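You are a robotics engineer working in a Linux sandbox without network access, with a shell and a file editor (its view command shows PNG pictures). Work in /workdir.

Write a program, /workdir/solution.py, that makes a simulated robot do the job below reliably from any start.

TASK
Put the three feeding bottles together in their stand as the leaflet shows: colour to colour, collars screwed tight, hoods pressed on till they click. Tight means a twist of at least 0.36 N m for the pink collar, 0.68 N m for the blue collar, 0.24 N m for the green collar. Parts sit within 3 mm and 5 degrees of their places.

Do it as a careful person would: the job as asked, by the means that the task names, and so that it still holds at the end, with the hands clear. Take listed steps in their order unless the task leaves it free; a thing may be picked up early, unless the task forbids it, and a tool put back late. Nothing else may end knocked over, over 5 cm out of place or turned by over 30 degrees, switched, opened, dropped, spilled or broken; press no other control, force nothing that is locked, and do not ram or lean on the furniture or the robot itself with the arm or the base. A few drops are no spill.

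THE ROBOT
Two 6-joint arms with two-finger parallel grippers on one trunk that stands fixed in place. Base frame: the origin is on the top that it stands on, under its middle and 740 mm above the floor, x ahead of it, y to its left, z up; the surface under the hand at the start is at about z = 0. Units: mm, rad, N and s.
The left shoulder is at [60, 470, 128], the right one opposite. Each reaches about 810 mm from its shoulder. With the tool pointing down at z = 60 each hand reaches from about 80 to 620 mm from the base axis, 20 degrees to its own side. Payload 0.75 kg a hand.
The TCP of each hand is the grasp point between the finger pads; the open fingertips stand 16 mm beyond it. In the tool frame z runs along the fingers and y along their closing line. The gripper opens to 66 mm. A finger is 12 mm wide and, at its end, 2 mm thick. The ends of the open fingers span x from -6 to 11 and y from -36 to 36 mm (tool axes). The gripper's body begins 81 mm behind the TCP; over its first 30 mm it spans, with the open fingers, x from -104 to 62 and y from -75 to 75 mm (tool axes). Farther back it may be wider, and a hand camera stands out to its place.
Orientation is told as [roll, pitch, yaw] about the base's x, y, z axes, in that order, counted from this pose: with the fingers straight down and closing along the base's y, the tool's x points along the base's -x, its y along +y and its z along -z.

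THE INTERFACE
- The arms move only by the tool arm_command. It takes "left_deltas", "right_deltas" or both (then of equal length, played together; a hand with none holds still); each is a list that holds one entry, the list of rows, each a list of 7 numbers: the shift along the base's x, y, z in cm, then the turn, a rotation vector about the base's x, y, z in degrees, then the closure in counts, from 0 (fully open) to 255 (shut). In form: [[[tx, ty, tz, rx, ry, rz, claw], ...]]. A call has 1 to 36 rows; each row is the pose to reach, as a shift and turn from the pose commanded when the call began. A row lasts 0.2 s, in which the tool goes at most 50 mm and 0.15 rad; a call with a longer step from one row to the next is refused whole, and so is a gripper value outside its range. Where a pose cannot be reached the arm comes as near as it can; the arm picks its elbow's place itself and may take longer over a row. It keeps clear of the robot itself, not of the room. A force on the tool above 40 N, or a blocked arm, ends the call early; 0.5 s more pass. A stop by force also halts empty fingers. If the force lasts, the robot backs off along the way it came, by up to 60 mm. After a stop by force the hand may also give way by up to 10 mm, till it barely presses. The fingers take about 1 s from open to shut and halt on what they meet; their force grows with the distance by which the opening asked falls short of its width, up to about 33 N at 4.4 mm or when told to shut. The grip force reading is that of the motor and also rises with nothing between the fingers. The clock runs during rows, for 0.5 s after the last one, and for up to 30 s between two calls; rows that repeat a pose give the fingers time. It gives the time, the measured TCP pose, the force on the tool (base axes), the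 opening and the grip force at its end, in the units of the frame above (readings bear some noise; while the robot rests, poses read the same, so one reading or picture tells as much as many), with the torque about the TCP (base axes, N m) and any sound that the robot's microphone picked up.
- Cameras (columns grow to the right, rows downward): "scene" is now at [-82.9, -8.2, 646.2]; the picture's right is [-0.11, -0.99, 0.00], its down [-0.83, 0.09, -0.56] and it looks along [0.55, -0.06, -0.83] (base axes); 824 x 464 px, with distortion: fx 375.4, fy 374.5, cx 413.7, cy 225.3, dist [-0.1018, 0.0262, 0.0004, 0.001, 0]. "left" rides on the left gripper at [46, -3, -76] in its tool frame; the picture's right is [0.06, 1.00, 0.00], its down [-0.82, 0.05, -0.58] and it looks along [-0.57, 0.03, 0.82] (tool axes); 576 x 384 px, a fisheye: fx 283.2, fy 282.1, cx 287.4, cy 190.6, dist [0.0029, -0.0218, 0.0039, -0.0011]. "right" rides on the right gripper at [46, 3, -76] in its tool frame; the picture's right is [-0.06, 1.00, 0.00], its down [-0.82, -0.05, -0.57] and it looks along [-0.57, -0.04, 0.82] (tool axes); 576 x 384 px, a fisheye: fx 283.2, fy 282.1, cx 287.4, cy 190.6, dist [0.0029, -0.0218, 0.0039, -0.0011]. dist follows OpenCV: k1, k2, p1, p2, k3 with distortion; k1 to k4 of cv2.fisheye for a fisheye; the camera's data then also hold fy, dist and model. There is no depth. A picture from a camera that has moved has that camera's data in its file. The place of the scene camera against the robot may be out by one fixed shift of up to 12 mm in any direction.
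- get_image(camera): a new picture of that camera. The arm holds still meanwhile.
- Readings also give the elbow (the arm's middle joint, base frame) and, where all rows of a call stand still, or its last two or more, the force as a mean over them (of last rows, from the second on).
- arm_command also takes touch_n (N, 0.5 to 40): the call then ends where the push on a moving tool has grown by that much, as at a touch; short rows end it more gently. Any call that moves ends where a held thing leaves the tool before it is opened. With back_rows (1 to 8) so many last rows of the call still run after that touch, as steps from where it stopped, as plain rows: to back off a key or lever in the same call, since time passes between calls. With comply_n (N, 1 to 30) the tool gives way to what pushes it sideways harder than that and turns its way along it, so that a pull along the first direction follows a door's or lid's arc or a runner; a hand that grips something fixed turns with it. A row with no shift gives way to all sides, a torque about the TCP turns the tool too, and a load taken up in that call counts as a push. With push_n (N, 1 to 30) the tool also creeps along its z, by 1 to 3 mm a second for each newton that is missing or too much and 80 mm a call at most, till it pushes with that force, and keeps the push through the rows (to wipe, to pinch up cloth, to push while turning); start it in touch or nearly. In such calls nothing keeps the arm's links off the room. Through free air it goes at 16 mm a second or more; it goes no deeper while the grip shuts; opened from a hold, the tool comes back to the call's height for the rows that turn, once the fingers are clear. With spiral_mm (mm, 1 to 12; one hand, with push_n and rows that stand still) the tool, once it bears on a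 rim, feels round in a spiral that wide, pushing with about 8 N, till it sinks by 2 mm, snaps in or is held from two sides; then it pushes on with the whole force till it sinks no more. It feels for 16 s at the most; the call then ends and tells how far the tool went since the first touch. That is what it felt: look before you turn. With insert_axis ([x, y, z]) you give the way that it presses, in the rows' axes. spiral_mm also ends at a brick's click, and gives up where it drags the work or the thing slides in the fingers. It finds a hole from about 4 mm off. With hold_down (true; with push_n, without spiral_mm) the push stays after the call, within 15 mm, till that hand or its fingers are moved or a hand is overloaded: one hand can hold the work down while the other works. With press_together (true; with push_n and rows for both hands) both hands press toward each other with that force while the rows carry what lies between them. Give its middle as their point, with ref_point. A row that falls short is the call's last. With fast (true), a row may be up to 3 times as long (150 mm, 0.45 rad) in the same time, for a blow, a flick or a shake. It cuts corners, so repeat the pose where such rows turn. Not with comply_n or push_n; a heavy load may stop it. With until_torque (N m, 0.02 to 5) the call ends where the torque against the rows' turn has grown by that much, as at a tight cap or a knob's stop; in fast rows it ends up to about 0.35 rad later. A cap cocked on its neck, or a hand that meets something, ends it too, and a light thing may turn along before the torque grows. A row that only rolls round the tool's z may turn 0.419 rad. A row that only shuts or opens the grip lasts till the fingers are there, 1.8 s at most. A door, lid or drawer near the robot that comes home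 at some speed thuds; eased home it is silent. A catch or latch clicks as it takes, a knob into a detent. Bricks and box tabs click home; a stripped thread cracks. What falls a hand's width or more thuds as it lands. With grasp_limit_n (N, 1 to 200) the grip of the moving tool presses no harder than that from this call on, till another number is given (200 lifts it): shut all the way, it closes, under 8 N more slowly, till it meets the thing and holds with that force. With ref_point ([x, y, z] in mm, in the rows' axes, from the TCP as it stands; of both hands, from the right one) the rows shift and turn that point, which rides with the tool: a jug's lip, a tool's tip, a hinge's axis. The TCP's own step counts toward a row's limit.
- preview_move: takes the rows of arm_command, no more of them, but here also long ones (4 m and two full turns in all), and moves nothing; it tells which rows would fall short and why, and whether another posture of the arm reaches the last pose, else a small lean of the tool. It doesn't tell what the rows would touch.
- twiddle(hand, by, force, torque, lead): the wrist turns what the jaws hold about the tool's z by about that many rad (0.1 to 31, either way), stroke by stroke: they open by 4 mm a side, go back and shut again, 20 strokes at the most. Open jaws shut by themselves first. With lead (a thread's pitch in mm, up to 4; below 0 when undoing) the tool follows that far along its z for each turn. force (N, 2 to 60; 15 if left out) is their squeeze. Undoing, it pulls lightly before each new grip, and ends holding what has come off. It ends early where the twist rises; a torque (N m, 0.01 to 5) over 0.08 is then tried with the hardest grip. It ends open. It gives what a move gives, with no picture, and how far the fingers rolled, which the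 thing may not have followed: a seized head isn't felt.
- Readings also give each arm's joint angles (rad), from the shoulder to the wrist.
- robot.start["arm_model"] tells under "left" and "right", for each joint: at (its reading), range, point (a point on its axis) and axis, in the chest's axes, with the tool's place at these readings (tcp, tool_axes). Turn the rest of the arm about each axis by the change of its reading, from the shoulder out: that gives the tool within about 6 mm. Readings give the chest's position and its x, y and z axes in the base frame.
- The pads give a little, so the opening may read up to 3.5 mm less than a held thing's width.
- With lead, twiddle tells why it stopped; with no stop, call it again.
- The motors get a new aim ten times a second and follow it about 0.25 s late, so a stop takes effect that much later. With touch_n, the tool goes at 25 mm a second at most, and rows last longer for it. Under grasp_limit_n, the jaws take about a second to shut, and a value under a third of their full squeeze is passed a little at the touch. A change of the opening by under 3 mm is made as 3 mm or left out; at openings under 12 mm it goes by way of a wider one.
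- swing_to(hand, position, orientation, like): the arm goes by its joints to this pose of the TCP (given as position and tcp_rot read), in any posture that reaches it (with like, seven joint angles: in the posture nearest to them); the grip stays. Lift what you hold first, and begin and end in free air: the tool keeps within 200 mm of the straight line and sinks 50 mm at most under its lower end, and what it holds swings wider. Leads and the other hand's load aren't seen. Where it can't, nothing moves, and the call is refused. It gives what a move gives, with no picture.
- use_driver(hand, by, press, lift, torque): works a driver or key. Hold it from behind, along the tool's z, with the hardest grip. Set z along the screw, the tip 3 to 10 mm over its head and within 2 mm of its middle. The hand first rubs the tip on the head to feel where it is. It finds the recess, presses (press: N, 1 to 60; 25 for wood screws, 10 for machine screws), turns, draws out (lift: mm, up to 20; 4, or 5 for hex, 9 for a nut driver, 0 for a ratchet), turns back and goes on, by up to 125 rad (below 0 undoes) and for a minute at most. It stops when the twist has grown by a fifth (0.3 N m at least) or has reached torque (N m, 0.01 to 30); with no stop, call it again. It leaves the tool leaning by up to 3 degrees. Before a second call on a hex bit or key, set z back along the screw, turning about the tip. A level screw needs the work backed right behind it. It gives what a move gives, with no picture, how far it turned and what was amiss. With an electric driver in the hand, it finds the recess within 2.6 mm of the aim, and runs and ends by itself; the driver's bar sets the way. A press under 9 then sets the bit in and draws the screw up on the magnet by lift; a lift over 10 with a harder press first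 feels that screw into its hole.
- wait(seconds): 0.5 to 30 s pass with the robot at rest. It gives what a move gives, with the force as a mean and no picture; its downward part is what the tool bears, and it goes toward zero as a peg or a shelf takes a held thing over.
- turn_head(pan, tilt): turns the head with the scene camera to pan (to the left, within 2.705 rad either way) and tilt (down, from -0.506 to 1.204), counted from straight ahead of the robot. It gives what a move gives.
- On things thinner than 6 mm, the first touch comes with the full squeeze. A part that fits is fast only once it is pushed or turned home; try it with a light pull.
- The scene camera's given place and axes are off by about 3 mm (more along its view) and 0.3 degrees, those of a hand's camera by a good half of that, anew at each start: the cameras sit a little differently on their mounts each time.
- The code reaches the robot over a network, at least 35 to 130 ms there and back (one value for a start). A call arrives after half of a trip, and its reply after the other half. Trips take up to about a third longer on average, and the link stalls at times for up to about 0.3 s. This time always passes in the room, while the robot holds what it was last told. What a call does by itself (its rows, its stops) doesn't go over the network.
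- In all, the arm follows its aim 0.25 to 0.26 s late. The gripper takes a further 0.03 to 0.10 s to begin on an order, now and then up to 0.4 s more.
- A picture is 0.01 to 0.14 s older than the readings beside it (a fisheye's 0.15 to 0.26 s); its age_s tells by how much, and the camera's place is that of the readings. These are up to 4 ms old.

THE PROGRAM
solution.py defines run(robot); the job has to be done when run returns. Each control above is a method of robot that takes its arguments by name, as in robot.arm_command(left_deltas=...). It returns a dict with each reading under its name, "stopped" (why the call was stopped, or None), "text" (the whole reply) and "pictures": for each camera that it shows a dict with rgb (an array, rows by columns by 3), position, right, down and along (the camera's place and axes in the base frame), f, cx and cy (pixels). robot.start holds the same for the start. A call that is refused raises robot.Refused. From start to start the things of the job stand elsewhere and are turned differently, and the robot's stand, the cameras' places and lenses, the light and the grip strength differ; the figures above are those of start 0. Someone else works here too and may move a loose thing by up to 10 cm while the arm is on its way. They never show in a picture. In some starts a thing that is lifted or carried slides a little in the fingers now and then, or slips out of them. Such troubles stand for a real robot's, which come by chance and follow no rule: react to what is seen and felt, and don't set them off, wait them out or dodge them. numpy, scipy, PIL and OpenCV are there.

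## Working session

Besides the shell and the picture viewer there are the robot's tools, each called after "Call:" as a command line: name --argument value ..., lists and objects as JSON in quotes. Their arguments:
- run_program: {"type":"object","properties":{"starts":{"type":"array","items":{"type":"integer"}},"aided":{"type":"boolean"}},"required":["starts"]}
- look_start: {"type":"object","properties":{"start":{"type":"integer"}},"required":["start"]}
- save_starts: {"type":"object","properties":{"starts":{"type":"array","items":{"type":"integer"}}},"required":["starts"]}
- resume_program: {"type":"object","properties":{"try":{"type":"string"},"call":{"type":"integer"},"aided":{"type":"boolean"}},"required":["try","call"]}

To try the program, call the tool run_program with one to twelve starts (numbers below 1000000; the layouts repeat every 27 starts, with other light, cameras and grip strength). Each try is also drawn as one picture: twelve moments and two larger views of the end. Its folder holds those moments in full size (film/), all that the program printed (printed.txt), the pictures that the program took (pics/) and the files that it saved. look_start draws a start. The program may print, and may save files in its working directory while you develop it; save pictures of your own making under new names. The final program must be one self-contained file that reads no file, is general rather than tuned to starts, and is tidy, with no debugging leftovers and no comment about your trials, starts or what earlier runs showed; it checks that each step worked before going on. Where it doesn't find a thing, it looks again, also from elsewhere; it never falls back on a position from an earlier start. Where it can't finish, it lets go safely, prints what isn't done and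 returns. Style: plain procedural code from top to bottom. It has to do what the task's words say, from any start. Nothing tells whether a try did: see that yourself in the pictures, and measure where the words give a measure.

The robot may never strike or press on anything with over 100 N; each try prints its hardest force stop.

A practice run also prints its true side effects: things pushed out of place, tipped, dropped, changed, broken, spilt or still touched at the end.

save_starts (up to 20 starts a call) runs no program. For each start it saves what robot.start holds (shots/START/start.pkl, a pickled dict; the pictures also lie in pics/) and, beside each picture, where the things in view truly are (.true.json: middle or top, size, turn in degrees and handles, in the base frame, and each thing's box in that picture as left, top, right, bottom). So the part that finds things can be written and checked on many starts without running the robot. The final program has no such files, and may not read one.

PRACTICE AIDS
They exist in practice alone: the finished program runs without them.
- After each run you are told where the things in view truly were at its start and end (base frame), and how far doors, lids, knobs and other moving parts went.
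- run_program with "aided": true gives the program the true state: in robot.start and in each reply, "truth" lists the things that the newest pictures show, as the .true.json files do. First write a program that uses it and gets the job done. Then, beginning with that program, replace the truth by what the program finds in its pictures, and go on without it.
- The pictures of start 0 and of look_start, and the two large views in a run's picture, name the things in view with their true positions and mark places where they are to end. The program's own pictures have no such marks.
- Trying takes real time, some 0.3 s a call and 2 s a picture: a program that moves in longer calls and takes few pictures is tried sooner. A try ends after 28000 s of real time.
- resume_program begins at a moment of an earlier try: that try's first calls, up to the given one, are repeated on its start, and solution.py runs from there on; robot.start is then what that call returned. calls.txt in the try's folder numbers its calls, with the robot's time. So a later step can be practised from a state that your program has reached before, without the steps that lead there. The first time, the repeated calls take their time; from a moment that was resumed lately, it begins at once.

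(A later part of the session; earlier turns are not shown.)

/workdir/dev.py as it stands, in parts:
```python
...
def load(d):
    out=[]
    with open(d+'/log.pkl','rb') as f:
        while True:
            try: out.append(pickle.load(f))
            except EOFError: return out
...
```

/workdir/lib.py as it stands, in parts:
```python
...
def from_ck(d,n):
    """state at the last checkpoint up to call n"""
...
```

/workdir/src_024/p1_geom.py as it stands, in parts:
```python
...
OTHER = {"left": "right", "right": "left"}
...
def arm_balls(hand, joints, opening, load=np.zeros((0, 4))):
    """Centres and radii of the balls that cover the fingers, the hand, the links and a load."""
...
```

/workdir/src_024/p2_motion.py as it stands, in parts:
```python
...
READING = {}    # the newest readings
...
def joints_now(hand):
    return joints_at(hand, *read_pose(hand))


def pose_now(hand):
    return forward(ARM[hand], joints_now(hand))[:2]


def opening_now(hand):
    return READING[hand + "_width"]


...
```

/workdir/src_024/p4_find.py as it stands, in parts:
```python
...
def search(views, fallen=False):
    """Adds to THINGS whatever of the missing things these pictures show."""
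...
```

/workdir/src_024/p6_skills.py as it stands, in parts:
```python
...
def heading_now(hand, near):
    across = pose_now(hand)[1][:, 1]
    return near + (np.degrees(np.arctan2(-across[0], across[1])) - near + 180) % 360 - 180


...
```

```bash
cd /workdir; cat > t52.py <<'EOF'
import glob,re,sys,collections
import numpy as np
res=collections.defaultdict(list)
for d in sorted(glob.glob('runs/%s_start*'%sys.argv[1])):
    L=open(d+'/out.txt').read().split('\n'); row=[]
    for i,l in enumerate(L):
        m=re.search(r'hooked (\{.*\}) height (\S+)',l)
        if m:
            tz=None
            for k in L[i+1:i+5]:
                q=re.search(r'seat_seen -> off \[(.*?)\] lean (\S+).*true z (\d+) tilt (\d+)',k)
                if q: tz=(int(q.group(3)),int(q.group(4)),float(q.group(1).split()[2]),float(q.group(2))); break
            res[m.group(1)].append((float(m.group(2)),)+(tz or (np.nan,)*4))
            row.append('%s:%s/%s'%(m.group(1)[7:11] or 'std',tz and tz[0],tz and tz[1]))
    print(d[-2:],' '.join(row))
for k,v in res.items():
    v=np.array(v); print(k,len(v),'in (z<=172): %.2f'%np.mean(v[:,1]<=172),'z',np.percentile(v[:,1],[10,50,90]),'tilt',np.nanpercentile(v[:,2],[10,50,90]))
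EOF
python3 t52.py 024; for d in runs/024_start*; do echo -n "${d: -2}: "; awk '/press_hood/{printf " |"} / push /{p=$4; tip=$0} /snap/{printf " snap"} / push /{printf " %s",$4}' $d/out.txt; echo; done
```

```text
54 PULL:171/2 SPIN:172/3 LEAN:172/3 std:172/3 SPIN:171/5 LEAN:171/0 PULL:171/1 std:171/1 LEAN:176/2 PULL:171/2 PULL:171/1 std:171/1
58 PULL:171/1 SPIN:171/0 LEAN:171/1 std:171/0 SPIN:171/0 LEAN:172/2 PULL:174/8 std:171/0 LEAN:171/1 PULL:170/1 PULL:170/0 std:171/1
59 SPIN:171/2 LEAN:172/1 PULL:172/0 std:177/1 std:172/2 LEAN:171/1 PULL:172/4 PULL:171/1 std:172/3 PULL:171/2 PULL:171/2 SPIN:172/4 std:172/2
62 SPIN:171/0 LEAN:171/1 PULL:171/0 std:171/3 LEAN:171/2 PULL:175/3 PULL:172/1 std:173/1 PULL:171/1 PULL:171/2 SPIN:171/1 std:171/1
65 SPIN:171/3 LEAN:171/1 PULL:171/1 std:172/1 LEAN:171/1 PULL:172/4 PULL:171/1 std:171/1 PULL:171/1 PULL:170/0 SPIN:171/1 std:171/1
66 PULL:169/0 PULL:169/1 SPIN:169/1 std:169/1 PULL:170/1 SPIN:170/4 LEAN:170/2 std:171/2 SPIN:171/2 LEAN:176/3 PULL:172/2 std:172/4
67 PULL:172/4 PULL:171/1 SPIN:172/4 std:171/1 PULL:170/1 SPIN:None/None LEAN:None/None std:171/2
68 SPIN:171/1 LEAN:171/1 PULL:172/2 std:172/2 LEAN:171/1 PULL:171/2 PULL:171/1 std:171/2 PULL:170/1 PULL:171/1 SPIN:172/3 std:171/1
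69 LEAN:171/1 PULL:171/1 PULL:170/1 std:170/0 PULL:171/1 PULL:171/2 SPIN:171/2 std:172/1 PULL:171/0 SPIN:171/1 LEAN:171/1 std:171/1
77 LEAN:171/1 PULL:171/1 PULL:171/1 std:171/1 PULL:172/3 PULL:172/3 SPIN:176/2 std:171/1 PULL:170/0 SPIN:170/0 LEAN:172/3 std:171/1
79 PULL:171/1 SPIN:171/1 LEAN:171/0 std:171/1 SPIN:170/2 LEAN:171/2 PULL:172/3 std:171/1 LEAN:171/0 PULL:171/2 PULL:171/1 std:171/2
80 PULL:171/2 SPIN:172/3 LEAN:174/3 std:174/3 std:171/2 SPIN:171/1 LEAN:170/0 PULL:171/1 std:172/3 LEAN:171/2 PULL:172/4 PULL:171/3 std:174/7 std:173/10 std:171/2
{'HOOK_PULL': 8} 26 in (z<=172): 1.00 z [170. 171. 171.] tilt [0. 1. 2.]
{'HOOK_SPIN': 0} 25 in (z<=172): 0.92 z [nan nan nan] tilt [0. 2. 4.]
{'HOOK_LEAN': 21} 27 in (z<=172): 0.85 z [nan nan nan] tilt [0. 1. 3.]
{} 39 in (z<=172): 0.87 z [171. 171. 173.] tilt [1. 1. 3.]
{'HOOK_PULL': 2.5} 27 in (z<=172): 0.93 z [170.6 171.  172. ] tilt [0.6 2.  4. ]
54:  | 4 12 18 snap 23 23 | 4 12 snap 18 18 | 4 12 18 snap 23 23
58:  | 4 12 18 snap 23 23 | 4 12 snap 18 18 | 4 12 snap 18 18
59:  | 4 12 snap 18 18 | 4 12 18 snap 23 23 | 4 12 18 snap 23 23
62:  | 4 12 18 snap 23 23 | 4 12 snap 18 18 | 4 12 18 snap 23 23
65:  | 4 12 18 snap 23 23 | 4 12 snap 18 18 | 4 12 snap 18 18
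66:  | 4 12 snap 18 18 | 4 12 snap 18 18 | 4 12 18 snap 23 23
67:  | 4 12 18 23 snap 28 28 | 4 12 18 snap 23 23
68:  | 4 12 snap 18 18 | 4 12 18 snap 23 23 | 4 12 18 snap 23 23
69:  | 4 12 18 snap 23 23 | 4 12 snap 18 18 | 4 12 18 snap 23 23
77:  | 4 12 snap 18 18 | 4 12 snap 18 18 | 4 12 18 23 snap 28 28
79:  | 4 12 18 snap 23 23 | 4 12 snap 18 18 | 4 12 18 23 snap 28 28
80:  | 4 12 18 23 snap 28 28 | 4 12 snap 18 18 | 4 12 snap 18 18
```

```bash
cd /workdir; sed -n 22,40p runs/024_start58/out.txt | cut -c1-200; echo; sed -n 262,282p runs/024_start59/out.txt | cut -c1-200; echo; sed -n 420,440p runs/024_start65/out.txt | cut -c1-200; echo; sed -n 340,352p runs/024_start69/out.txt | cut -c1-200;  echo; sed -n 21,38p runs/024_start79/out.txt | cut -c1-200
```

```text
  32    35  move_aside  <pink collar [602.8  24.5   6.8] 6°> <green ring [366.3  74.8  18.0] 0°> <blue ring [450.0  60.0  18.0] 1°> <pink ring [533.7  45.2  18.0] 1°>
  32    35   transfer  <pink collar [602.8  24.5   6.8] 6°> <pink collar [568.7 151.1  12.0] 9°>
  37    71    follow_stand ->  err [-2.2 -0.3 -0.0]  err [-1.6 -0.6 -0.4] 
  37    71    refit -> <pink collar [605.5  25.4   5.4] 5°> err [ 0.4  1.3 -3.1] true z 20 tilt 0 yaw 5 sup 0.71 
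  37    71    pick_up  left <pink collar [605.5  25.4   5.4] 5°> axes(tilt 40 head -15)
  40    75     settle -> [-0.7  2.8 -4.0] F [ 3.2 -4.9  9.3] w 66.0 
  43    78     check_hold -> <pink collar [603.8  28.2  62.9] 3°> err [-1.7  1.9  1.4] true z 73 tilt 1 yaw 5 in tool [14.1  1.2 13.7] [-40.1   0.4 -40.9] sup 0.71 w 54.2 
  43    78    put_down  left <pink collar [568.7 151.1  12.0] 9°>
Setback: can't bring the collar to its place
  43    78  put_back  left
  45    80   check_hold -> <pink collar [603.5  28.5  63.4] 3°> err [-1.9  2.2  0.9] true z 74 tilt 1 yaw 5 in tool [14.0  1.3 13.5] [-40.1   0.2 -40.9] sup 0.75 w 54.2 
  45    80   put_down  left <pink collar [570.0 105.0   8.0] 0°>
  49    84    follow_stand ->  err [-3.9 -2.5  0.2]  err [-3.3 -2.9 -0.3] 
  49    84    check_hold -> <pink collar [569.4 107.0  65.7] 0°> err [-2.6 -0.1  1.2] true z 76 tilt 2 yaw -76 in tool [14.5  1.1 13.3] [-40.0   0.2 -41.0] sup 0.75 w 54.2 
  51    87    lower -> 0.90 (aim -2) off [1.5 1.4] F [-2.8  1.5  5.1] w 54.2 
  56    90    follow_stand ->  err [-4.0 -4.9  0.7]  err [-3.7 -5.2  0.3] 
  56    90    refit -> <pink collar [571.0 106.0   9.1] 0°> err [-2.0 -0.0  0.6] true z 20 tilt 0 yaw -76 sup 0.64 
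  56    90  best_stand_place -> <green ring [378.3 -74.8  18.0] 1°> <blue ring [462.0 -60.0  18.0] 1°> <pink ring [545.7 -45.2  18.0] 1°> (cpu 9)
  56    90  move_aside  <green hood [364.0 -43.9   7.5] 0°> <green ring [378.3 -74.8  18.0] 1°> <blue ring [462.0 -60.0  18.0] 1°> <pink ring [545.7 -45.2  18.0] 1°>

      ! 449 stopped in row 6 (right hand): the torque grew by the amount asked; the commanded pose is now the measured one | None
 456   684   screw_stroke -> turned 336 head 33/35.92 own 0.25 hold -0.20 wary 0 z 142.8 F [ 3.2 -4.7 17.4] w 53.5 hold F [-2.3  7.7  2.5] w 52.2 
 458   690   command_anew -> right off [-4.7  2.0  0.5] 
 459   691   close_on -> right collar F [4.2 5.3 1.0] w 53.0 
      ! 461 stopped in row 9 (right hand): the torque grew by the amount asked; the commanded pose is now the measured one | None
 468   705   screw_stroke -> turned 449 head 32/35.92 own 0.33 hold 0.03 wary 0 z 140.0 F [ 6.0 -3.4 17.0] w 52.5 hold F [-1.7  5.7  1.2] w 52.2 
 470   711   command_anew -> right off [-7.7  4.8 -0.8] 
 472   714    close_on X right collar F [-1.9  0.4 -0.4] w 48.0
Setback: the right hand didn't get hold of the collar
 476   720  screw_collar  <green ring [380.6 -79.7  19.6] 0°> plan(right tilt 32 first 146 stroke 110 hold h70 tilt 58 merit 27)
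 478   725   command_anew -> left off [-0.6  1.1 -2.3] 
 482   726   follow_stand ->  err [0.7 2.4 1.9]  err [0.9 2.1 1.4] 
Setback: the stand has been moved
 482   726  screw_collar  <green ring [404.5 -66.7  19.9] 0°> plan(right tilt 11 first 110 stroke 110 hold h70 tilt 85 merit 26)
 486   732   follow_stand ->  err [1.3 2.0 1.9]  err [1.6 2.0 1.4] 
 487   735   settle -> [-0.9 -0.0  1.2] F [-4.6  4.0  2.1] w 66.0 
 488   736   close_on -> left bottle F [-4.9  5.2  2.1] w 52.8 
 492   740   follow_stand ->  err [ 0.3 -0.4  1.4]  err [0.7 0.8 0.6] 
 493   743   settle -> [-1.2  1.0  2.2] F [3.0 1.8 1.8] w 66.0 
 496   753   screw_stroke -> turned 562 head -1/-0.31 own 0.11 hold -0.10 wary 0 z 138.6 F [-1.1 -6.0 17.2] w 54.0 hold F [-1.6  4.7  0.4] w 52.8 
 500   767   screw_stroke -> turned 673 head -2/-0.31 own 0.11 hold -0.07 wary 0 z 140.6 F [ 0.0 -5.7 18.3] w 53.8 hold F [-3.1  4.7  0.3] w 52.8 

 631   900   push 18 tip [-0.2  0.4 -0.3] F [ 2.8  3.3 12.1] w 0.0
 635   902   follow_stand ->  err [ 0.5 -0.4  1.6]  err [ 0.8 -0.2  0.7] 
 635   902  transfer  <green hood [367.0 130.4   7.6] 0°> <green hood [382.1 -59.1 147.6] 0° in green>
 635   902   watching_joints -> right [ 384.1 -193.0  168.4] axes(tilt 42 head 90) 
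 640   909   follow_stand ->  err [ 0.6 -0.0  1.1]  err [0.9 0.4 0.5] 
 640   909   refit -> <green hood [365.5 129.1   7.0] 0°> err [-0.5 -0.9 -0.7] true z 32 tilt 0 yaw -129 sup 0.74 
 640   909   pick_up  left <green hood [365.5 129.1   7.0] 0°> axes(tilt 30 head -150)
 641   912    settle -> [-0.1  0.5  0.4] F [ 1.0 -0.6  1.8] w 65.4 
 642   914    close_on -> left hood F [0.7 0.6 4.1] w 53.4 
 644   915    check_hold -> <green hood [364.3 127.5  60.5] 11°> err [1.2 0.6 0.3] true z 84 tilt 1 yaw -129 in tool [ 8.1  1.0 20.3] [-18.4   0.2 -54.3] sup 0.71 w 53.4 
 644   915   put_in  left <green hood [382.1 -59.1 147.6] 0° in green>
Setback: can't bring the hood to its place
 644   915  put_back  left
 646   916   check_hold -> <green hood [364.8 127.4  61.0] 10°> err [ 1.3  0.3 -0.1] true z 85 tilt 1 yaw -129 in tool [ 8.3  1.1 20.0] [-19.3   0.2 -53.9] sup 0.71 w 53.4 
 646   916   put_down  left <green hood [365.5 129.1   7.0] 0°>
 651   921    follow_stand ->  err [ 0.9 -0.6  1.1]  err [ 1.2 -0.6  0.6] 
 651   921    check_hold -> <green hood [366.4 129.6  60.0] 1°> err [1.9 0.3 0.3] true z 84 tilt 10 yaw -130 in tool [ 8.8  0.9 19.3] [-20.6   0.1 -53.5] sup 0.70 w 53.4 
 653   924    lower -> 1.32 (aim -2) off [2.0 0.2] F [0.5 0.4 8.8] w 53.4 
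 658   928    follow_stand ->  err [ 0.6 -0.5  1.1]  err [ 0.9 -0.3  0.7] 
 658   928    refit -> <green hood [368.2 129.7   7.8] 0°> err [-0.8 -1.3  0.0] true z 32 tilt 0 yaw -132 sup 0.66 
 658   928  transfer  <green hood [368.2 129.7   7.8] 0°> <green hood [382.2 -59.1 147.1] 0° in green>

 582   861  transfer  <blue hood [520.0 241.6   4.5] 11°> <blue hood [458.2 -39.1 147.0] 0° in blue>
 582   861   watching_joints -> right [ 428.3 -169.0  168.4] axes(tilt 42 head 76) 
 587   871   follow_stand ->  err [-6.2 -4.0  1.1]  err [-6.7 -3.2  0.9] 
 587   871     search -> missing [] 
 587   871    find_again -> <blue hood [520.0 241.6   4.5] 11°> => <blue hood [548.1 294.9  -1.2] 2°> err [-3.3 -1.9 -1.0] true z 24 tilt 0 yaw -70 
 587   871   refit -> <blue hood [548.1 294.9  -1.2] 2°> err [-3.3 -1.9 -1.0] true z 24 tilt 0 yaw -70 sup 0.86 
Setback: the blue hood needs another grip
 587   871  transfer  <blue hood [548.1 294.9  -1.2] 2°> <blue hood [458.2 -38.7 147.0] 0° in blue>
 591   875   follow_stand ->  err [-6.4 -3.7  1.1]  err [-6.8 -2.9  0.9] 
 591   875   refit -> <blue hood [548.9 294.7  -0.6] 0°> err [-3.0 -2.3 -0.3] true z 24 tilt 0 yaw -70 sup 0.83 
 591   875   pick_up  left <blue hood [548.9 294.7  -0.6] 0°> axes(tilt 57 head 23)
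 593   878    settle -> [ 1.0 -0.1 -0.4] F [ 0.9 -0.4  1.8] w 66.0 
 594   880    close_on -> left hood F [-1.9  0.4  2.6] w 53.4 

  32    34  best_stand_place -> <green ring [378.3 -74.8  18.0] 1°> <blue ring [462.0 -60.0  18.0] 1°> <pink ring [545.7 -45.2  18.0] 1°> 
  32    34  carry_stand  <green ring [378.3 -74.8  18.0] 1°> <blue ring [462.0 -60.0  18.0] 1°> <pink ring [545.7 -45.2  18.0] 1°>
  37    58   follow_stand ->  err [ 2.0 -3.4  0.0]  err [ 0.5 -4.1  0.1] 
  38    60   settle -> [0.4 0.7 1.2] F [-0.5  0.1  1.6] w 21.9 
  40    62    close_on X right ring F [1.3 0.5 1.4] w 0.0
Setback: the right hand didn't get hold of the ring
  42    65  best_stand_place -> <green ring [378.3 -74.8  18.0] 1°> <blue ring [462.0 -60.0  18.0] 1°> <pink ring [545.7 -45.2  18.0] 1°> 
  42    65  carry_stand  <green ring [378.3 -74.8  18.0] 1°> <blue ring [462.0 -60.0  18.0] 1°> <pink ring [545.7 -45.2  18.0] 1°>
  46    69   follow_stand ->  err [ 1.8 -3.6  0.0]  err [ 0.1 -4.3  0.1] 
Setback: the stand has been moved
  46    69  best_stand_place -> <green ring [378.3 -74.8  18.0] 1°> <blue ring [462.0 -60.0  18.0] 1°> <pink ring [545.7 -45.2  18.0] 1°> 
  46    69  carry_stand  <green ring [378.3 -74.8  18.0] 1°> <blue ring [462.0 -60.0  18.0] 1°> <pink ring [545.7 -45.2  18.0] 1°>
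  50    74   follow_stand ->  err [ 1.7 -4.0  0.1]  err [-0.1 -4.7  0.2] 
  51    76   settle -> [-0.8  0.8  0.8] F [-5.1 -5.3  0.1] w 22.5 
  52    78   close_on -> right ring F [-1.6 -1.3  3.1] w 4.2 
  63    90   follow_stand ->  err [ 0.9 -3.0  0.1]  err [ 2.0 -4.4  0.2] 
  63    90  transfer  <pink bottle [433.1 355.1  27.8] 90°> <pink bottle [544.6 -40.5  18.3] 0° in pink>
  68   101   follow_stand ->  err [ 1.2 -2.4  0.2]  err [ 1.5 -4.6  0.3] 
```

```bash
cd /workdir; sed -n 243,262p runs/024_start59/out.txt | cut -c1-220; sed -n 282,292p runs/024_start59/out.txt | cut -c1-220; cat t34.py mont.py
```

```text
      ! 383 stopped in row 24 (right hand): the torque grew by the amount asked; the commanded pose is now the measured one | None
 389   574   screw_stroke -> turned 668 head -17/-18.55 own 0.90 hold -0.75 wary 4 z 139.7 F [-0.9 -8.5 20.2] w 54.0 hold F [ 0.0  3.2 -0.2] w 52.0 
 391   580   command_anew -> right off [ 0.1 -0.3 -0.9] 
 396   586   screw_stroke -> turned 786 head 97/93.80 own 0.99 hold -0.77 wary 4 z 141.2 F [ 3.3  6.9 18.8] w 53.8 hold F [ 2.1 -2.4 -2.2] w 52.2 
 405   597   follow_stand ->  err [1.0 1.4 2.2]  err [1.3 2.3 1.4] 
 405   597  screw_collar  <green ring [381.3 -77.2  20.2] 0°> plan(right tilt 32 first 146 stroke 110 hold h70 tilt 58 merit 27)
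 406   599   command_anew -> left off [-1.3  0.2 -1.3] 
 410   601   follow_stand ->  err [0.9 2.1 2.0]  err [1.2 2.6 1.4] 
 411   603   settle -> [-0.1 -0.5  0.6] F [-3.7  5.0  0.3] w 66.0 
 412   605   close_on -> left bottle F [0.5 1.6 1.5] w 52.5 
 416   609   follow_stand ->  err [ 0.3 -1.1  1.6]  err [0.8 1.4 1.0] 
 418   612   settle -> [0.9 0.8 0.4] F [-0.6 -1.2 -3.8] w 65.8 
      ! 421 stopped in row 4 (right hand): the torque grew by the amount asked; the commanded pose is now the measured one | None
 428   626   screw_stroke -> turned 0 head 34/35.92 own 0.11 hold 0.12 wary 0 z 146.3 F [ 1.3 -5.7 20.1] w 54.5 hold F [ 0.8 -0.4  0.6] w 52.5 
 430   632   command_anew -> right off [ 1.1  0.3 -0.1] 
 433   642   screw_stroke -> turned 111 head 34/35.92 own 0.09 hold 0.07 wary 0 z 145.6 F [ 0.7 -3.9 19.1] w 54.5 hold F [ 0.5 -0.3  0.0] w 52.5 
      ! 437 stopped in row 8 (right hand): the torque grew by the amount asked; the commanded pose is now the measured one | None
 444   663   screw_stroke -> turned 224 head 34/35.92 own 0.12 hold 0.02 wary 0 z 144.3 F [ 0.9 -5.7 19.9] w 54.0 hold F [-1.5  3.3  1.2] w 52.2 
 446   669   command_anew -> right off [-3.7  2.3 -0.2] 
      ! 449 stopped in row 6 (right hand): the torque grew by the amount asked; the commanded pose is now the measured one | None
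 500   767   screw_stroke -> turned 673 head -2/-0.31 own 0.11 hold -0.07 wary 0 z 140.6 F [ 0.0 -5.7 18.3] w 53.8 hold F [-3.1  4.7  0.3] w 52.8 
      ! 504 stopped in row 24 (right hand): the torque grew by the amount asked; the commanded pose is now the measured one | None
 507   787   screw_stroke -> turned 785 head -1/-1.11 own 0.62 hold -0.37 wary 4 z 139.4 F [ 1.1 -4.9 19.0] w 53.5 hold F [-1.2  2.7 -0.7] w 52.8 
 513   796   command_anew -> right off [-0.2  0.4 -0.0] 
 517   799   follow_stand ->  err [0.9 0.1 1.9]  err [1.5 2.6 1.3] 
 517   799  transfer  <pink hood [ 569.4 -532.3   -0.0] 6°> <pink hood [573.7 -91.2 147.3] 0° in pink>
 517   799   watching_joints -> left [543.8  40.6 168.3] axes(tilt 42 head -76) 
 518   801   command_anew -> left off [-1.0  0.3 -0.8] 
 523   808   follow_stand ->  err [0.1 0.2 1.9]  err [0.7 2.3 1.3] 
 523   808   refit -> <pink hood [ 568.2 -530.7    0.2] 1°> err [ 1.8 -0.3  0.5] true z 24 tilt 0 yaw -11 sup 0.99 
 523   808   pick_up  right <pink hood [ 568.2 -530.7    0.2] 1°> axes(tilt 39 head -45)
import sys; from lib import *
d=sys.argv[1]; lo,hi=int(sys.argv[2]),int(sys.argv[3]); h=sys.argv[4]; names=sys.argv[5:]
for n,k,r,t in load(d):
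    if lo<=t<=hi:
        if n=='get_image':
            s=[(u['name'],u['centre'],u['tilt']) for u in r.get('truth') or [] if 'size' in u and any(x in u['name'] for x in names)]
            if s: print(t,k['camera'],s)
        elif h+'_position' in r:
            rows=np.array(k.get(h+'_deltas',[[[0]*7]])[0]); print(t,n[:5],'%.0f'%r['clock'],len(rows),np.append(rows[-1,:3]*10,rows[-1,3:]),'pos',np.array(r[h+'_position']),'F',np.array(r[h+'_force']),'w',r[h+'_width'],(r.get('stopped') or '')[:70],r.get('heard') or '')
"""python3 mont.py RUN START:N[,N..] ... -> v/a.png (N: call numbers of the trace)"""
import cv2,numpy as np,glob,sys,os
from dev import load
def pic_files(d):
    L=load(d); calls=[t for n,k,r,t in L if n=='get_image']
    fs=sorted([f for f in glob.glob(d+'/pics/*.png') if not os.path.basename(f).startswith('000')],key=lambda f:int(os.path.basename(f).split('_')[0]))
    assert abs(len(fs)-len(calls))<=0,(len(fs),len(calls))
    return dict(zip(calls,fs))
if __name__=='__main__':
  ims=[]
  for a in sys.argv[2:]:
    s,ns=a.split(':'); P=pic_files(f'/workdir/runs/{sys.argv[1]}_start{s}')
    for n in ns.split(','):
        n=max(k for k in P if k<=int(n)); f=P[n]
        im=cv2.imread(f); im=im if im.shape[1]==576 else im[40:424,124:700].copy()
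        cv2.putText(im,f'{s}:{n} {f.split("_")[-1][:-4]}',(4,16),0,0.5,(0,255,255),1); ims.append(im)
  w=2 if len(ims)<=4 else 3
  while len(ims)%w: ims.append(0*ims[0])
  o=np.vstack([np.hstack(ims[i:i+w]) for i in range(0,len(ims),w)])
  if w==3: o=cv2.resize(o,None,fx=.8,fy=.8,interpolation=cv2.INTER_AREA)
  cv2.imwrite('/workdir/v/a.png',o)
```

```bash
cd /workdir; cat > t53.py <<'EOF'
import glob,re,sys
import numpy as np
for d in sorted(glob.glob('runs/%s_start*'%sys.argv[1])):
    L=open(d+'/out.txt').read().split('\n'); out=[]; cur=None
    for l in L:
        m=re.search(r'(\d+) +screw_collar +<(\w+) ring \[(.*?)\].*plan\((.*)\)',l)
        if m: cur=dict(t=int(m.group(1)),c=m.group(2),plan=m.group(4),p=m.group(3),s=[],stops=0); out.append(cur)
        m=re.search(r'(\d+) +screw_stroke -> turned (\S+) head (\S+)/(\S+) own (\S+) hold (\S+) wary (\d+).* w (\S+) hold F',l)
        if m: cur['s'].append(m.groups()); cur['e']=int(m.group(1))
        if 'torque grew' in l and cur: cur['stops']+=1
    for c in out:
        if not c['s']: continue
        f=float(re.search(r'first (\S+)',c['plan']).group(1)); s=c['s'][-1]
        print(d[-2:],'%-5s'%c['c'],'%3ds'%(c['e']-c['t']),'stops',c['stops'],'total %.0f'%(float(s[1])+f-float(s[2])),'own',s[4],'hold',s[5],'minw',min(float(x[7]) for x in c['s']),c['plan'],c['p'][:12])
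EOF
python3 t53.py 024
```

```text
54 pink  149s stops 1 total 788 own 0.59 hold -0.48 minw 53.6 left tilt 32 first -16 stroke 70 hold h82 tilt 76 merit 24 543.6  59.5 
54 blue  115s stops 2 total 784 own 1.04 hold -0.83 minw 54.0 left tilt 18 first 9 stroke 110 hold h70 tilt 85 merit 26 454.5  63.3 
54 green 104s stops 1 total 786 own 0.50 hold -0.38 minw 54.0 left tilt 4 first -30 stroke 110 hold h46 tilt 76 merit 24 370.1  65.8 
58 pink  154s stops 1 total 772 own 0.55 hold -0.55 minw 53.5 right tilt 32 first 76 stroke 55 hold h82 tilt 76 merit 25 547.4 -49.6 
58 blue  106s stops 1 total 782 own 1.00 hold -0.73 minw 54.0 right tilt 25 first 106 stroke 110 hold h82 tilt 85 merit 26 462.9 -61.0 
58 green 113s stops 1 total 801 own 0.49 hold -0.38 minw 53.8 right tilt 4 first 151 stroke 110 hold h58 tilt 76 merit 25 378.8 -72.0 
59 pink  122s stops 1 total 789 own 0.70 hold -0.53 minw 53.5 right tilt 32 first 88 stroke 80 hold h82 tilt 85 merit 16 549.2 -92.8 
59 blue  118s stops 1 total 790 own 0.99 hold -0.77 minw 53.5 right tilt 18 first 101 stroke 110 hold h82 tilt 85 merit 25 466.4 -82.8 
59 green 108s stops 4 total 563 own 0.33 hold 0.03 minw 52.5 right tilt 32 first 146 stroke 110 hold h70 tilt 58 merit 27 381.3 -77.2 
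59 green  61s stops 1 total 896 own 0.62 hold -0.37 minw 53.5 right tilt 11 first 110 stroke 110 hold h70 tilt 85 merit 26 404.5 -66.7 
62 pink  133s stops 2 total 836 own 0.87 hold -0.65 minw 53.5 right tilt 25 first 125 stroke 110 hold h70 tilt 76 merit 29 377.8 -14.7 
62 blue  144s stops 1 total 858 own 1.15 hold -0.78 minw 53.5 right tilt 32 first 107 stroke 105 hold h82 tilt 76 merit 26 462.7 -36.2 
62 green 130s stops 1 total 798 own 0.65 hold -0.44 minw 53.5 right tilt 32 first 81 stroke 80 hold h82 tilt 85 merit 14 542.2 -55.3 
65 pink  136s stops 1 total 798 own 0.65 hold -0.44 minw 53.4 right tilt 32 first 84 stroke 75 hold h82 tilt 85 merit 17 549.9 -78.7 
65 blue  118s stops 1 total 792 own 0.98 hold -0.72 minw 53.6 right tilt 18 first 100 stroke 110 hold h82 tilt 85 merit 25 465.1 -67.4 
65 green 111s stops 1 total 786 own 0.50 hold -0.31 minw 54.1 right tilt 18 first 135 stroke 110 hold h82 tilt 76 merit 29 379.1 -57.2 
66 pink  135s stops 2 total 783 own 0.62 hold -0.48 minw 53.6 left tilt 32 first -14 stroke 110 hold h70 tilt 76 merit 24 360.7 -26.8 
66 blue  124s stops 1 total 790 own 0.97 hold -0.75 minw 54.2 right tilt 25 first 104 stroke 110 hold h82 tilt 85 merit 26 445.7 -32.0 
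66 green 137s stops 1 total 782 own 0.47 hold -0.38 minw 53.6 right tilt 32 first 83 stroke 75 hold h82 tilt 76 merit 23 525.5 -39.7 
67 blue  119s stops 2 total 787 own 1.05 hold -0.84 minw 53.8 right tilt 18 first 110 stroke 110 hold h82 tilt 85 merit 29 448.5 -83.3 
67 green 114s stops 1 total 781 own 0.46 hold -0.34 minw 53.5 right tilt 11 first 156 stroke 110 hold h70 tilt 76 merit 18  370.9 -117.
68 pink  148s stops 1 total 786 own 0.87 hold -0.64 minw 53.4 left tilt 32 first -15 stroke 65 hold h82 tilt 76 merit 23 549.2  58.5 
68 blue  122s stops 1 total 799 own 0.99 hold -0.72 minw 53.8 left tilt 18 first 9 stroke 110 hold h70 tilt 85 merit 26 460.2  61.9 
68 green 107s stops 1 total 783 own 0.45 hold -0.33 minw 53.8 left tilt 11 first -35 stroke 110 hold h58 tilt 76 merit 26 374.2  64.7 
69 pink  124s stops 1 total 787 own 0.60 hold -0.46 minw 54.1 right tilt 18 first 113 stroke 110 hold h70 tilt 85 merit 27 377.0 -19.0 
69 blue  135s stops 4 total 838 own 0.93 hold -0.79 minw 53.5 right tilt 32 first 108 stroke 105 hold h82 tilt 76 merit 26 458.7 -35.4 
69 green 151s stops 1 total 789 own 0.61 hold -0.51 minw 53.5 right tilt 32 first 76 stroke 60 hold h82 tilt 85 merit 16 545.8 -54.6 
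77 pink  148s stops 1 total 771 own 0.61 hold -0.45 minw 53.4 right tilt 32 first 77 stroke 55 hold h70 tilt 76 merit 26 544.3 -42.4 
77 blue  112s stops 1 total 782 own 0.90 hold -0.76 minw 53.9 right tilt 25 first 106 stroke 110 hold h82 tilt 85 merit 25 459.8 -56.7 
77 green 114s stops 2 total 780 own 0.50 hold -0.35 minw 53.6 right tilt 11 first 151 stroke 110 hold h70 tilt 76 merit 24 377.7 -74.6 
79 pink  219s stops 1 total 788 own 0.80 hold -0.58 minw 52.2 right tilt 32 first 57 stroke 30 hold h70 tilt 76 merit 26 545.1 -39.6 
79 blue  122s stops 1 total 802 own 1.02 hold -0.81 minw 54.3 right tilt 25 first 108 stroke 110 hold h82 tilt 85 merit 24 460.1 -63.4 
79 green 109s stops 1 total 786 own 0.65 hold -0.47 minw 53.7 right tilt 11 first 151 stroke 110 hold h70 tilt 76 merit 24 378.2 -82.4 
80 pink  162s stops 1 total 781 own 0.73 hold -0.46 minw 53.8 left tilt 32 first -21 stroke 55 hold h82 tilt 76 merit 25 547.6  50.9 
80 blue  118s stops 0 total 799 own 0.97 hold -0.69 minw 53.7 left tilt 25 first 10 stroke 110 hold h58 tilt 85 merit 26 460.0  62.1 
80 green 109s stops 1 total 782 own 0.55 hold -0.42 minw 53.7 left tilt 4 first -42 stroke 110 hold h58 tilt 76 merit 24 376.0  68.7 
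```

```bash
cd /workdir; cat > t54.py <<'EOF'
import sys; from lib import *
d=sys.argv[1]; lo,hi=int(sys.argv[2]),int(sys.argv[3]); m=from_ck(d,lo)
for n,k,r,t in load(d):
    if 'left_position' in r: m.READING.update(r)
    if lo<=t<=hi and n!='get_image' and 'left_position' in r:
        B={h:m.arm_balls(h,m.joints_now(h),m.opening_now(h)) for h in m.HANDS}
        D=np.linalg.norm(B['left'][0][:,None]-B['right'][0],axis=2)-B['left'][1][:,None]-B['right'][1]; i,j=np.unravel_index(D.argmin(),D.shape)
        print(t,n[:5],'%.0f'%r['clock'],*['%s %s F%s w%.0f h%.0f'%(h[0],m.pose_now(h)[0],np.array(r[h+'_force']).round(0),r[h+'_width'],m.heading_now(h,0)) for h in m.HANDS],'gap %.0f (%d,%d)'%(D.min(),i,j),(r.get('stopped') or '')[:20])
EOF
python3 t54.py runs/024_start59 410 476 | cut -c1-190; python3 mont.py 024 59:408,409,410,414,415,416
```

```text
ck 0405
411 arm_c 603 l [381.2 -70.9  96.1] F[-4.  5.  0.] w66 h-90 r [ 311.1 -441.9  233.7] F[3. 0. 2.] w66 h65 gap 305 (26,26) 
412 arm_c 605 l [381.3 -72.5  97.4] F[0. 2. 2.] w52 h-90 r [ 311.  -442.   233.5] F[2. 1. 2.] w66 h65 gap 304 (26,26) 
413 arm_c 609 l [381.4 -72.4  96.7] F[-4.  4.  1.] w52 h-89 r [412.4 -97.4 216.1] F[-8. -6. -4.] w66 h146 gap 28 (26,10) 
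417 arm_c 611 l [381.4 -72.6  96.7] F[-4.  4. -1.] w52 h-89 r [381.8 -80.6 153.9] F[8. 6. 1.] w66 h146 gap 11 (26,17) 
418 arm_c 612 l [381.4 -72.7  96.7] F[-3.  4.  1.] w52 h-89 r [380.9 -81.4 156.1] F[-1. -1. -4.] w66 h146 gap 10 (26,17) 
419 arm_c 614 l [379.5 -73.9  96.8] F[-3.  3. -0.] w52 h-90 r [380.2 -81.3 158. ] F[-2. -2. -0.] w54 h147 gap 9 (26,17) 
420 arm_c 615 l [379.8 -74.   96.5] F[-1.  0.  0.] w52 h-90 r [380.1 -80.8 156.2] F[-7.  6. 30.] w54 h148 gap 2 (26,17) 
421 arm_c 617 l [379.4 -75.9  97.9] F[-1. -1.  0.] w52 h-90 r [378.8 -84.2 157.1] F[-4. -4.  0.] w54 h129 gap 11 (26,26) stopped in row 4 (ri
422 arm_c 618 l [379.7 -75.4  97.3] F[ 1. -3. -1.] w52 h-89 r [379.6 -83.8 156.5] F[-10.   2.  28.] w54 h131 gap 12 (26,26) 
423 arm_c 619 l [379.5 -75.7  97.4] F[ 2. -4. -0.] w52 h-90 r [379.  -84.4 156.5] F[-0. 11. 27.] w54 h129 gap 11 (26,26) 
424 arm_c 620 l [379.6 -76.   97.4] F[ 2. -4.  0.] w52 h-90 r [378.9 -84.8 156.5] F[ 1. 10. 28.] w54 h126 gap 11 (26,26) 
425 arm_c 621 l [379.5 -76.3  97.4] F[ 2. -4. -0.] w52 h-90 r [379.  -85.3 156.7] F[-1. 10. 25.] w54 h124 gap 11 (26,26) 
426 arm_c 622 l [379.5 -76.4  97.6] F[ 2. -4. -0.] w52 h-90 r [378.9 -85.8 156.7] F[ 0. 10. 26.] w54 h121 gap 11 (26,26) 
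427 arm_c 623 l [379.4 -76.7  97.7] F[ 1. -5. -0.] w52 h-90 r [378.8 -86.2 156.7] F[ 0.  9. 26.] w54 h119 gap 10 (26,26) 
428 arm_c 626 l [379.  -76.7  97.9] F[ 1. -0.  1.] w52 h-90 r [378.7 -87.6 154.8] F[ 1. -6. 20.] w54 h34 gap 10 (26,7) 
429 arm_c 631 l [380.5 -75.   97.6] F[ 1. -1.  1.] w52 h-90 r [381.3 -80.5 154.4] F[-6. -6. -2.] w66 h147 gap 11 (26,17) 
430 swing 632 l [380.5 -75.   97.6] F[ 0. -0.  1.] w52 h-90 r [382.8 -80.4 155.5] F[8. 6. 1.] w66 h146 gap 12 (26,17) 
431 arm_c 634 l [382.3 -73.9  97.5] F[ 1. -1.  1.] w52 h-89 r [383.3 -82.4 155.9] F[3. 3. 0.] w54 h146 gap 12 (26,17) 
432 arm_c 635 l [382.1 -74.1  97.3] F[ 2. -3. -2.] w52 h-89 r [381.8 -82.2 155.6] F[-4.  7. 22.] w54 h148 gap 2 (26,17) 
433 arm_c 642 l [379.3 -76.8  98.4] F[ 0. -0.  0.] w52 h-90 r [378.6 -88.4 154. ] F[ 1. -4. 19.] w54 h34 gap 10 (26,7) 
434 arm_c 648 l [379.8 -75.4  98. ] F[ 1. -0.  0.] w52 h-90 r [382.  -80.6 154.9] F[-6. -6. -1.] w66 h146 gap 12 (7,11) 
435 arm_c 649 l [382.1 -73.9  97.5] F[-0.  2.  1.] w52 h-90 r [381.5 -82.4 154.8] F[ 1. -3.  4.] w54 h147 gap 11 (26,17) 
436 arm_c 650 l [382.7 -74.   97.5] F[ 3. -3. -1.] w52 h-89 r [381.  -81.9 154.5] F[-8.  5. 22.] w54 h148 gap 2 (26,17) 
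437 arm_c 655 l [379.3 -77.9  99.1] F[-1. -0. -0.] w52 h-90 r [377.8 -88.7 153.8] F[-3. -2. -2.] w54 h95 gap 6 (26,26) stopped in row 8 (ri
438 arm_c 656 l [379.7 -77.5  98.7] F[-0. -1. -1.] w52 h-90 r [378.3 -88.4 153.6] F[-7. -1. 22.] w54 h97 gap 6 (26,26) 
439 arm_c 657 l [379.6 -77.8  98.8] F[ 0. -2. -1.] w52 h-90 r [378.2 -88.9 153.7] F[ 1.  7. 22.] w54 h94 gap 6 (26,26) 
440 arm_c 658 l [379.8 -77.8  98.8] F[ 2. -2. -0.] w52 h-90 r [378.6 -88.9 153.6] F[ 1.  5. 22.] w54 h91 gap 6 (26,26) 
441 arm_c 659 l [379.8 -77.8  98.8] F[ 1. -2.  0.] w52 h-90 r [378.7 -88.9 153.6] F[-0.  6. 21.] w54 h89 gap 6 (26,26) 
442 arm_c 660 l [379.8 -77.8  98.8] F[ 2.  0. -0.] w52 h-90 r [378.6 -89.  153.6] F[-0.  4. 22.] w54 h86 gap 7 (26,26) 
443 arm_c 661 l [380.2 -77.8  99. ] F[ 1. -1.  0.] w52 h-90 r [378.8 -89.  153.6] F[-0.  4. 22.] w54 h83 gap 7 (26,26) 
444 arm_c 663 l [379.9 -77.5  98.8] F[-2.  3.  1.] w52 h-90 r [379.6 -89.1 152.8] F[ 1. -6. 20.] w54 h34 gap 9 (26,7) 
445 arm_c 669 l [380.8 -76.6  98.3] F[-1. -0. -1.] w52 h-90 r [376.9 -77.8 153.4] F[-10.  -7.  -1.] w66 h147 gap 7 (26,17) 
446 swing 669 l [380.9 -76.5  98.2] F[-0.  2. -0.] w52 h-90 r [378.1 -78.4 153.6] F[4. 6. 1.] w66 h147 gap 9 (26,17) 
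447 arm_c 671 l [385.3 -74.1  98.2] F[0. 1. 0.] w52 h-89 r [380.  -80.8 153.9] F[5. 5. 1.] w54 h146 gap 9 (26,17) 
448 arm_c 672 l [385.4 -74.3  98.1] F[ 2. -2. -3.] w52 h-89 r [378.9 -80.7 153.1] F[-6.  8. 21.] w54 h149 gap 0 (26,17) 
449 arm_c 675 l [382.5 -78.1  99.9] F[-1. -0.  0.] w52 h-90 r [377.5 -87.  153.4] F[-2. -2. -0.] w54 h111 gap 5 (26,26) stopped in row 6 (ri
450 arm_c 676 l [382.8 -78.   99.7] F[ 2. -4. -1.] w52 h-90 r [378.  -87.3 153.3] F[-8.  2. 24.] w54 h113 gap 6 (26,26) 
451 arm_c 677 l [382.7 -78.3  99.7] F[ 2. -6. -1.] w52 h-90 r [377.9 -87.8 153.2] F[-0.  9. 24.] w54 h111 gap 5 (26,26) 
452 arm_c 678 l [382.7 -78.5  99.9] F[ 2. -4. -1.] w52 h-90 r [378.2 -88.1 153.2] F[ 1.  9. 24.] w54 h108 gap 5 (26,26) 
453 arm_c 680 l [382.6 -78.9  99.9] F[ 2. -3. -1.] w52 h-90 r [378.3 -88.6 153.5] F[ 0.  8. 25.] w54 h106 gap 5 (26,26) 
454 arm_c 680 l [382.6 -78.9 100. ] F[ 1. -4. -0.] w52 h-90 r [378.7 -88.7 153.5] F[-1.  7. 24.] w54 h103 gap 5 (26,26) 
455 arm_c 682 l [382.5 -79.   99.9] F[ 1. -4.  0.] w52 h-90 r [378.7 -88.8 153.5] F[ 0.  8. 25.] w54 h100 gap 5 (26,26) 
456 arm_c 684 l [380.9 -78.5  99.9] F[-2.  8.  2.] w52 h-91 r [382.8 -90.9 151.2] F[ 3. -5. 17.] w54 h33 gap 7 (26,7) 
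457 arm_c 689 l [383.9 -77.5  99.9] F[ 0.  1. -1.] w52 h-90 r [375.3 -78.9 153.3] F[-10.  -8.  -2.] w66 h147 gap 7 (26,17) 
458 swing 690 l [385.1 -76.7  99.8] F[-0.  1.  0.] w52 h-90 r [377.1 -78.7 153.5] F[4. 5. 2.] w66 h147 gap 7 (26,17) 
459 arm_c 691 l [390.  -73.8 100.1] F[1. 1. 0.] w52 h-89 r [379.  -80.7 153.7] F[4. 5. 1.] w53 h147 gap 8 (26,17) 
460 arm_c 692 l [389.9 -73.9  98.8] F[ 2. -2. -3.] w52 h-89 r [377.8 -80.8 152. ] F[-9.  6. 23.] w53 h149 gap -0 (26,17) 
461 arm_c 696 l [385.5 -79.3 101. ] F[ 0. -1.  1.] w52 h-90 r [379.6 -86.6 152.2] F[-2. -2.  1.] w52 h96 gap 2 (26,26) stopped in row 9 (ri
462 arm_c 697 l [385.9 -79.5 100.7] F[ 2. -5. -2.] w52 h-90 r [380.  -87.6 151.6] F[-5.  4. 23.] w52 h97 gap 3 (26,26) 
463 arm_c 698 l [386.  -79.7 100.7] F[ 3. -7. -1.] w52 h-90 r [380.7 -88.  151.3] F[ 3. 10. 21.] w52 h94 gap 3 (26,26) 
464 arm_c 699 l [385.8 -79.9 100.8] F[ 2. -6. -2.] w52 h-90 r [381.1 -88.4 151.4] F[ 4. 10. 20.] w52 h92 gap 3 (26,26) 
465 arm_c 700 l [385.6 -80.  100.8] F[ 1. -5.  0.] w52 h-90 r [381.2 -88.6 151.4] F[ 4.  9. 19.] w52 h89 gap 3 (26,26) 
466 arm_c 701 l [385.1 -79.9 100.6] F[ 2. -4. -0.] w52 h-91 r [381.1 -88.9 151.5] F[ 3.  9. 19.] w52 h86 gap 4 (26,26) 
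467 arm_c 702 l [384.8 -80.1 100.6] F[ 1. -4. -0.] w52 h-91 r [381.2 -89.2 151.4] F[ 5.  7. 20.] w52 h83 gap 4 (26,26) 
468 arm_c 705 l [383.2 -79.9 100.4] F[-2.  6.  1.] w52 h-92 r [387.1 -92.8 148.5] F[ 6. -3. 17.] w52 h32 gap 6 (26,7) 
469 arm_c 710 l [390.  -77.1 101.4] F[ 2. -1.  1.] w52 h-89 r [372.3 -76.3 151.3] F[-12.  -7.  -2.] w66 h147 gap 4 (26,17) 
470 swing 711 l [391.3 -76.  101.3] F[ 1.  0. -0.] w52 h-89 r [374.1 -75.9 151.3] F[3. 5. 0.] w66 h147 gap 4 (26,17) 
471 arm_c 713 l [398.5 -71.7 101.3] F[ 3. -0.  2.] w52 h-89 r [376.9 -78.9 151.5] F[-2.  2.  1.] w48 h147 gap 7 (26,17) 
472 arm_c 714 l [398.5 -71.8 101.4] F[3. 1. 0.] w52 h-89 r [376.8 -78.9 151.6] F[-2.  0. -0.] w48 h147 gap 7 (26,17) 
473 arm_c 715 l [397.3 -72.2 101.3] F[ 1.  1. -0.] w52 h-89 r [381.5 -81.9 151.8] F[ 1.  2. -1.] w66 h146 gap 11 (26,17) 
474 arm_c 717 l [397.1 -72.3 101.2] F[ 2.  2. -1.] w52 h-89 r [ 413.  -104.8  214.3] F[-9. -7. -3.] w66 h146 gap 33 (26,11) 
475 arm_c 718 l [388.8 -77.1 100.1] F[ 0.  1. -0.] w66 h-90 r [ 413.2 -104.8  214.4] F[-8. -5. -3.] w66 h146 gap 35 (26,11) 
476 arm_c 720 l [385.  -15.9 134.6] F[ 5. -4. -1.] w66 h-90 r [ 413.4 -104.8  214.5] F[-6. -4. -3.] w66 h146 gap 78 (3,10) 
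```

View /workdir/v/a.png

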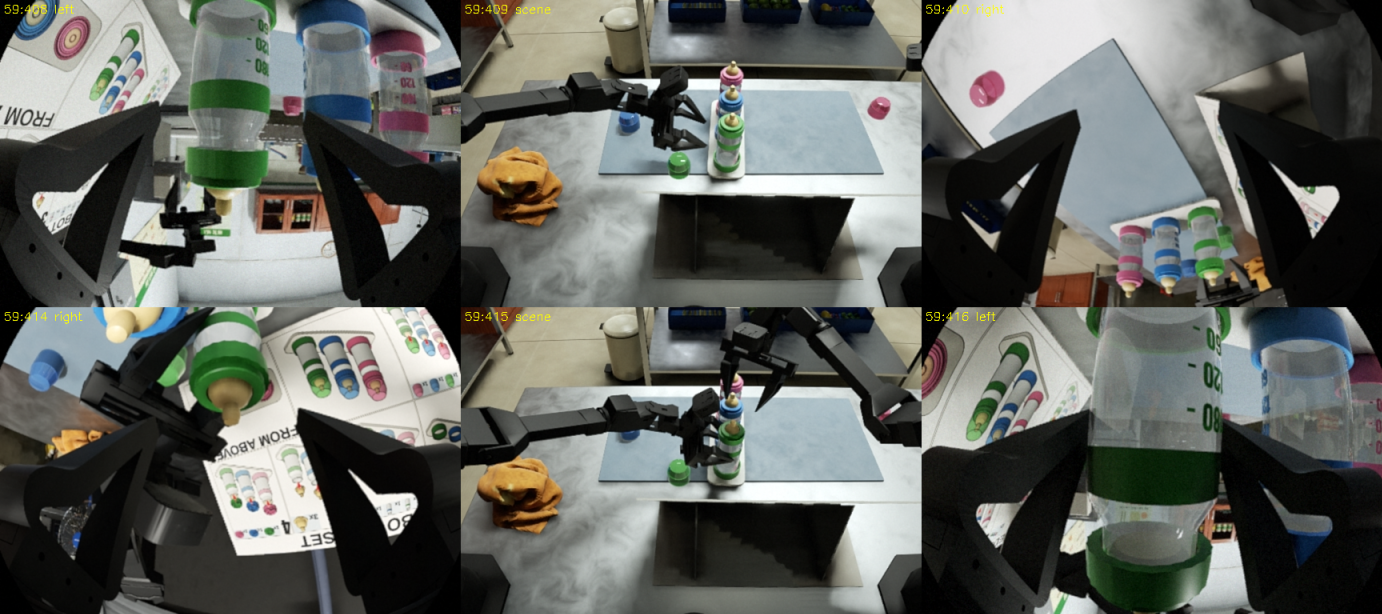

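```bash
cd /workdir; cat > t55.py <<'EOF'
import sys,re; from lib import *
import io,contextlib
for d in sorted(glob.glob('runs/%s_start*'%sys.argv[1])):
    L=open(d+'/out.txt').read().split('\n'); S=[]
    for l in L:
        q=re.search(r'(\d+) +\d+ +screw_collar +<(\w+) ring.*plan\((.*)\)',l)
        if q: S.append([q.group(2),q.group(3),None,None])
        q=re.search(r'(\d+) +\d+ +close_on -> \w+ bottle',l)
        if q and S and S[-1][2] is None: S[-1][2]=int(q.group(1))
        q=re.search(r'(\d+) +\d+ +screw_stroke',l)
        if q: S[-1][3]=int(q.group(1))
    with contextlib.redirect_stdout(io.StringIO()): m=from_ck(d,100)
    log=load(d)
    for c,plan,lo,hi in S:
        if not hi: continue
        turner=plan.split()[0]; holder=m.OTHER[turner]; G=[];P=[];T=[]
        for n,k,r,t in log:
            if lo<=t<=hi and n!='get_image' and 'left_position' in r:
                m.READING.update(r); B={h:m.arm_balls(h,m.joints_now(h),m.opening_now(h)) for h in m.HANDS}
                D=np.linalg.norm(B[holder][0][:,None]-B[turner][0],axis=2)-B[holder][1][:,None]-B[turner][1]
                G.append((D.min(),)+np.unravel_index(D.argmin(),D.shape)); P.append(m.pose_now(holder)[0])
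        P=np.array(P); print(d[-2:],'%-5s'%c,'gap %3.0f (%d,%d)'%min(G),'holder drift %.0f'%np.linalg.norm(P-P[0],axis=1).max(),plan)
EOF
python3 t55.py 024 | sort -k4 -n
```

```text
59 green gap  -0 (26,17) holder drift 9 right tilt 32 first 146 stroke 110 hold h70 tilt 58 merit 27
54 pink  gap   6 (26,17) holder drift 8 left tilt 32 first -16 stroke 70 hold h82 tilt 76 merit 24
80 green gap   7 (26,17) holder drift 3 left tilt 4 first -42 stroke 110 hold h58 tilt 76 merit 24
66 pink  gap   8 (26,17) holder drift 9 left tilt 32 first -14 stroke 110 hold h70 tilt 76 merit 24
68 pink  gap   9 (26,17) holder drift 8 left tilt 32 first -15 stroke 65 hold h82 tilt 76 merit 23
58 green gap  10 (26,17) holder drift 2 right tilt 4 first 151 stroke 110 hold h58 tilt 76 merit 25
65 green gap  10 (5,10) holder drift 3 right tilt 18 first 135 stroke 110 hold h82 tilt 76 merit 29
68 blue  gap  10 (26,18) holder drift 4 left tilt 18 first 9 stroke 110 hold h70 tilt 85 merit 26
62 blue  gap  11 (13,0) holder drift 14 right tilt 32 first 107 stroke 105 hold h82 tilt 76 merit 26
59 blue  gap  12 (26,24) holder drift 5 right tilt 18 first 101 stroke 110 hold h82 tilt 85 merit 25
69 blue  gap  12 (5,10) holder drift 8 right tilt 32 first 108 stroke 105 hold h82 tilt 76 merit 26
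79 blue  gap  12 (26,24) holder drift 4 right tilt 25 first 108 stroke 110 hold h82 tilt 85 merit 24
80 pink  gap  12 (26,17) holder drift 7 left tilt 32 first -21 stroke 55 hold h82 tilt 76 merit 25
77 green gap  13 (26,26) holder drift 2 right tilt 11 first 151 stroke 110 hold h70 tilt 76 merit 24
54 blue  gap  14 (26,18) holder drift 3 left tilt 18 first 9 stroke 110 hold h70 tilt 85 merit 26
54 green gap  14 (26,15) holder drift 2 left tilt 4 first -30 stroke 110 hold h46 tilt 76 merit 24
66 blue  gap  14 (26,24) holder drift 7 right tilt 25 first 104 stroke 110 hold h82 tilt 85 merit 26
67 green gap  14 (26,17) holder drift 2 right tilt 11 first 156 stroke 110 hold h70 tilt 76 merit 18
68 green gap  14 (26,15) holder drift 3 left tilt 11 first -35 stroke 110 hold h58 tilt 76 merit 26
79 green gap  14 (26,17) holder drift 3 right tilt 11 first 151 stroke 110 hold h70 tilt 76 merit 24
80 blue  gap  14 (26,16) holder drift 3 left tilt 25 first 10 stroke 110 hold h58 tilt 85 merit 26
66 green gap  15 (13,0) holder drift 11 right tilt 32 first 83 stroke 75 hold h82 tilt 76 merit 23
58 blue  gap  16 (26,24) holder drift 4 right tilt 25 first 106 stroke 110 hold h82 tilt 85 merit 26
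58 pink  gap  16 (26,7) holder drift 7 right tilt 32 first 76 stroke 55 hold h82 tilt 76 merit 25
62 pink  gap  16 (26,7) holder drift 8 right tilt 25 first 125 stroke 110 hold h70 tilt 76 merit 29
67 blue  gap  16 (26,24) holder drift 5 right tilt 18 first 110 stroke 110 hold h82 tilt 85 merit 29
77 blue  gap  16 (26,24) holder drift 7 right tilt 25 first 106 stroke 110 hold h82 tilt 85 merit 25
65 blue  gap  17 (26,24) holder drift 4 right tilt 18 first 100 stroke 110 hold h82 tilt 85 merit 25
79 pink  gap  17 (26,7) holder drift 11 right tilt 32 first 57 stroke 30 hold h70 tilt 76 merit 26
59 pink  gap  18 (13,0) holder drift 6 right tilt 32 first 88 stroke 80 hold h82 tilt 85 merit 16
65 pink  gap  18 (13,0) holder drift 8 right tilt 32 first 84 stroke 75 hold h82 tilt 85 merit 17
77 pink  gap  18 (26,7) holder drift 8 right tilt 32 first 77 stroke 55 hold h70 tilt 76 merit 26
69 green gap  20 (13,0) holder drift 8 right tilt 32 first 76 stroke 60 hold h82 tilt 85 merit 16
62 green gap  21 (12,0) holder drift 6 right tilt 32 first 81 stroke 80 hold h82 tilt 85 merit 14
59 green gap  25 (26,7) holder drift 4 right tilt 11 first 110 stroke 110 hold h70 tilt 85 merit 26
69 pink  gap  30 (26,5) holder drift 4 right tilt 18 first 113 stroke 110 hold h70 tilt 85 merit 27
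```

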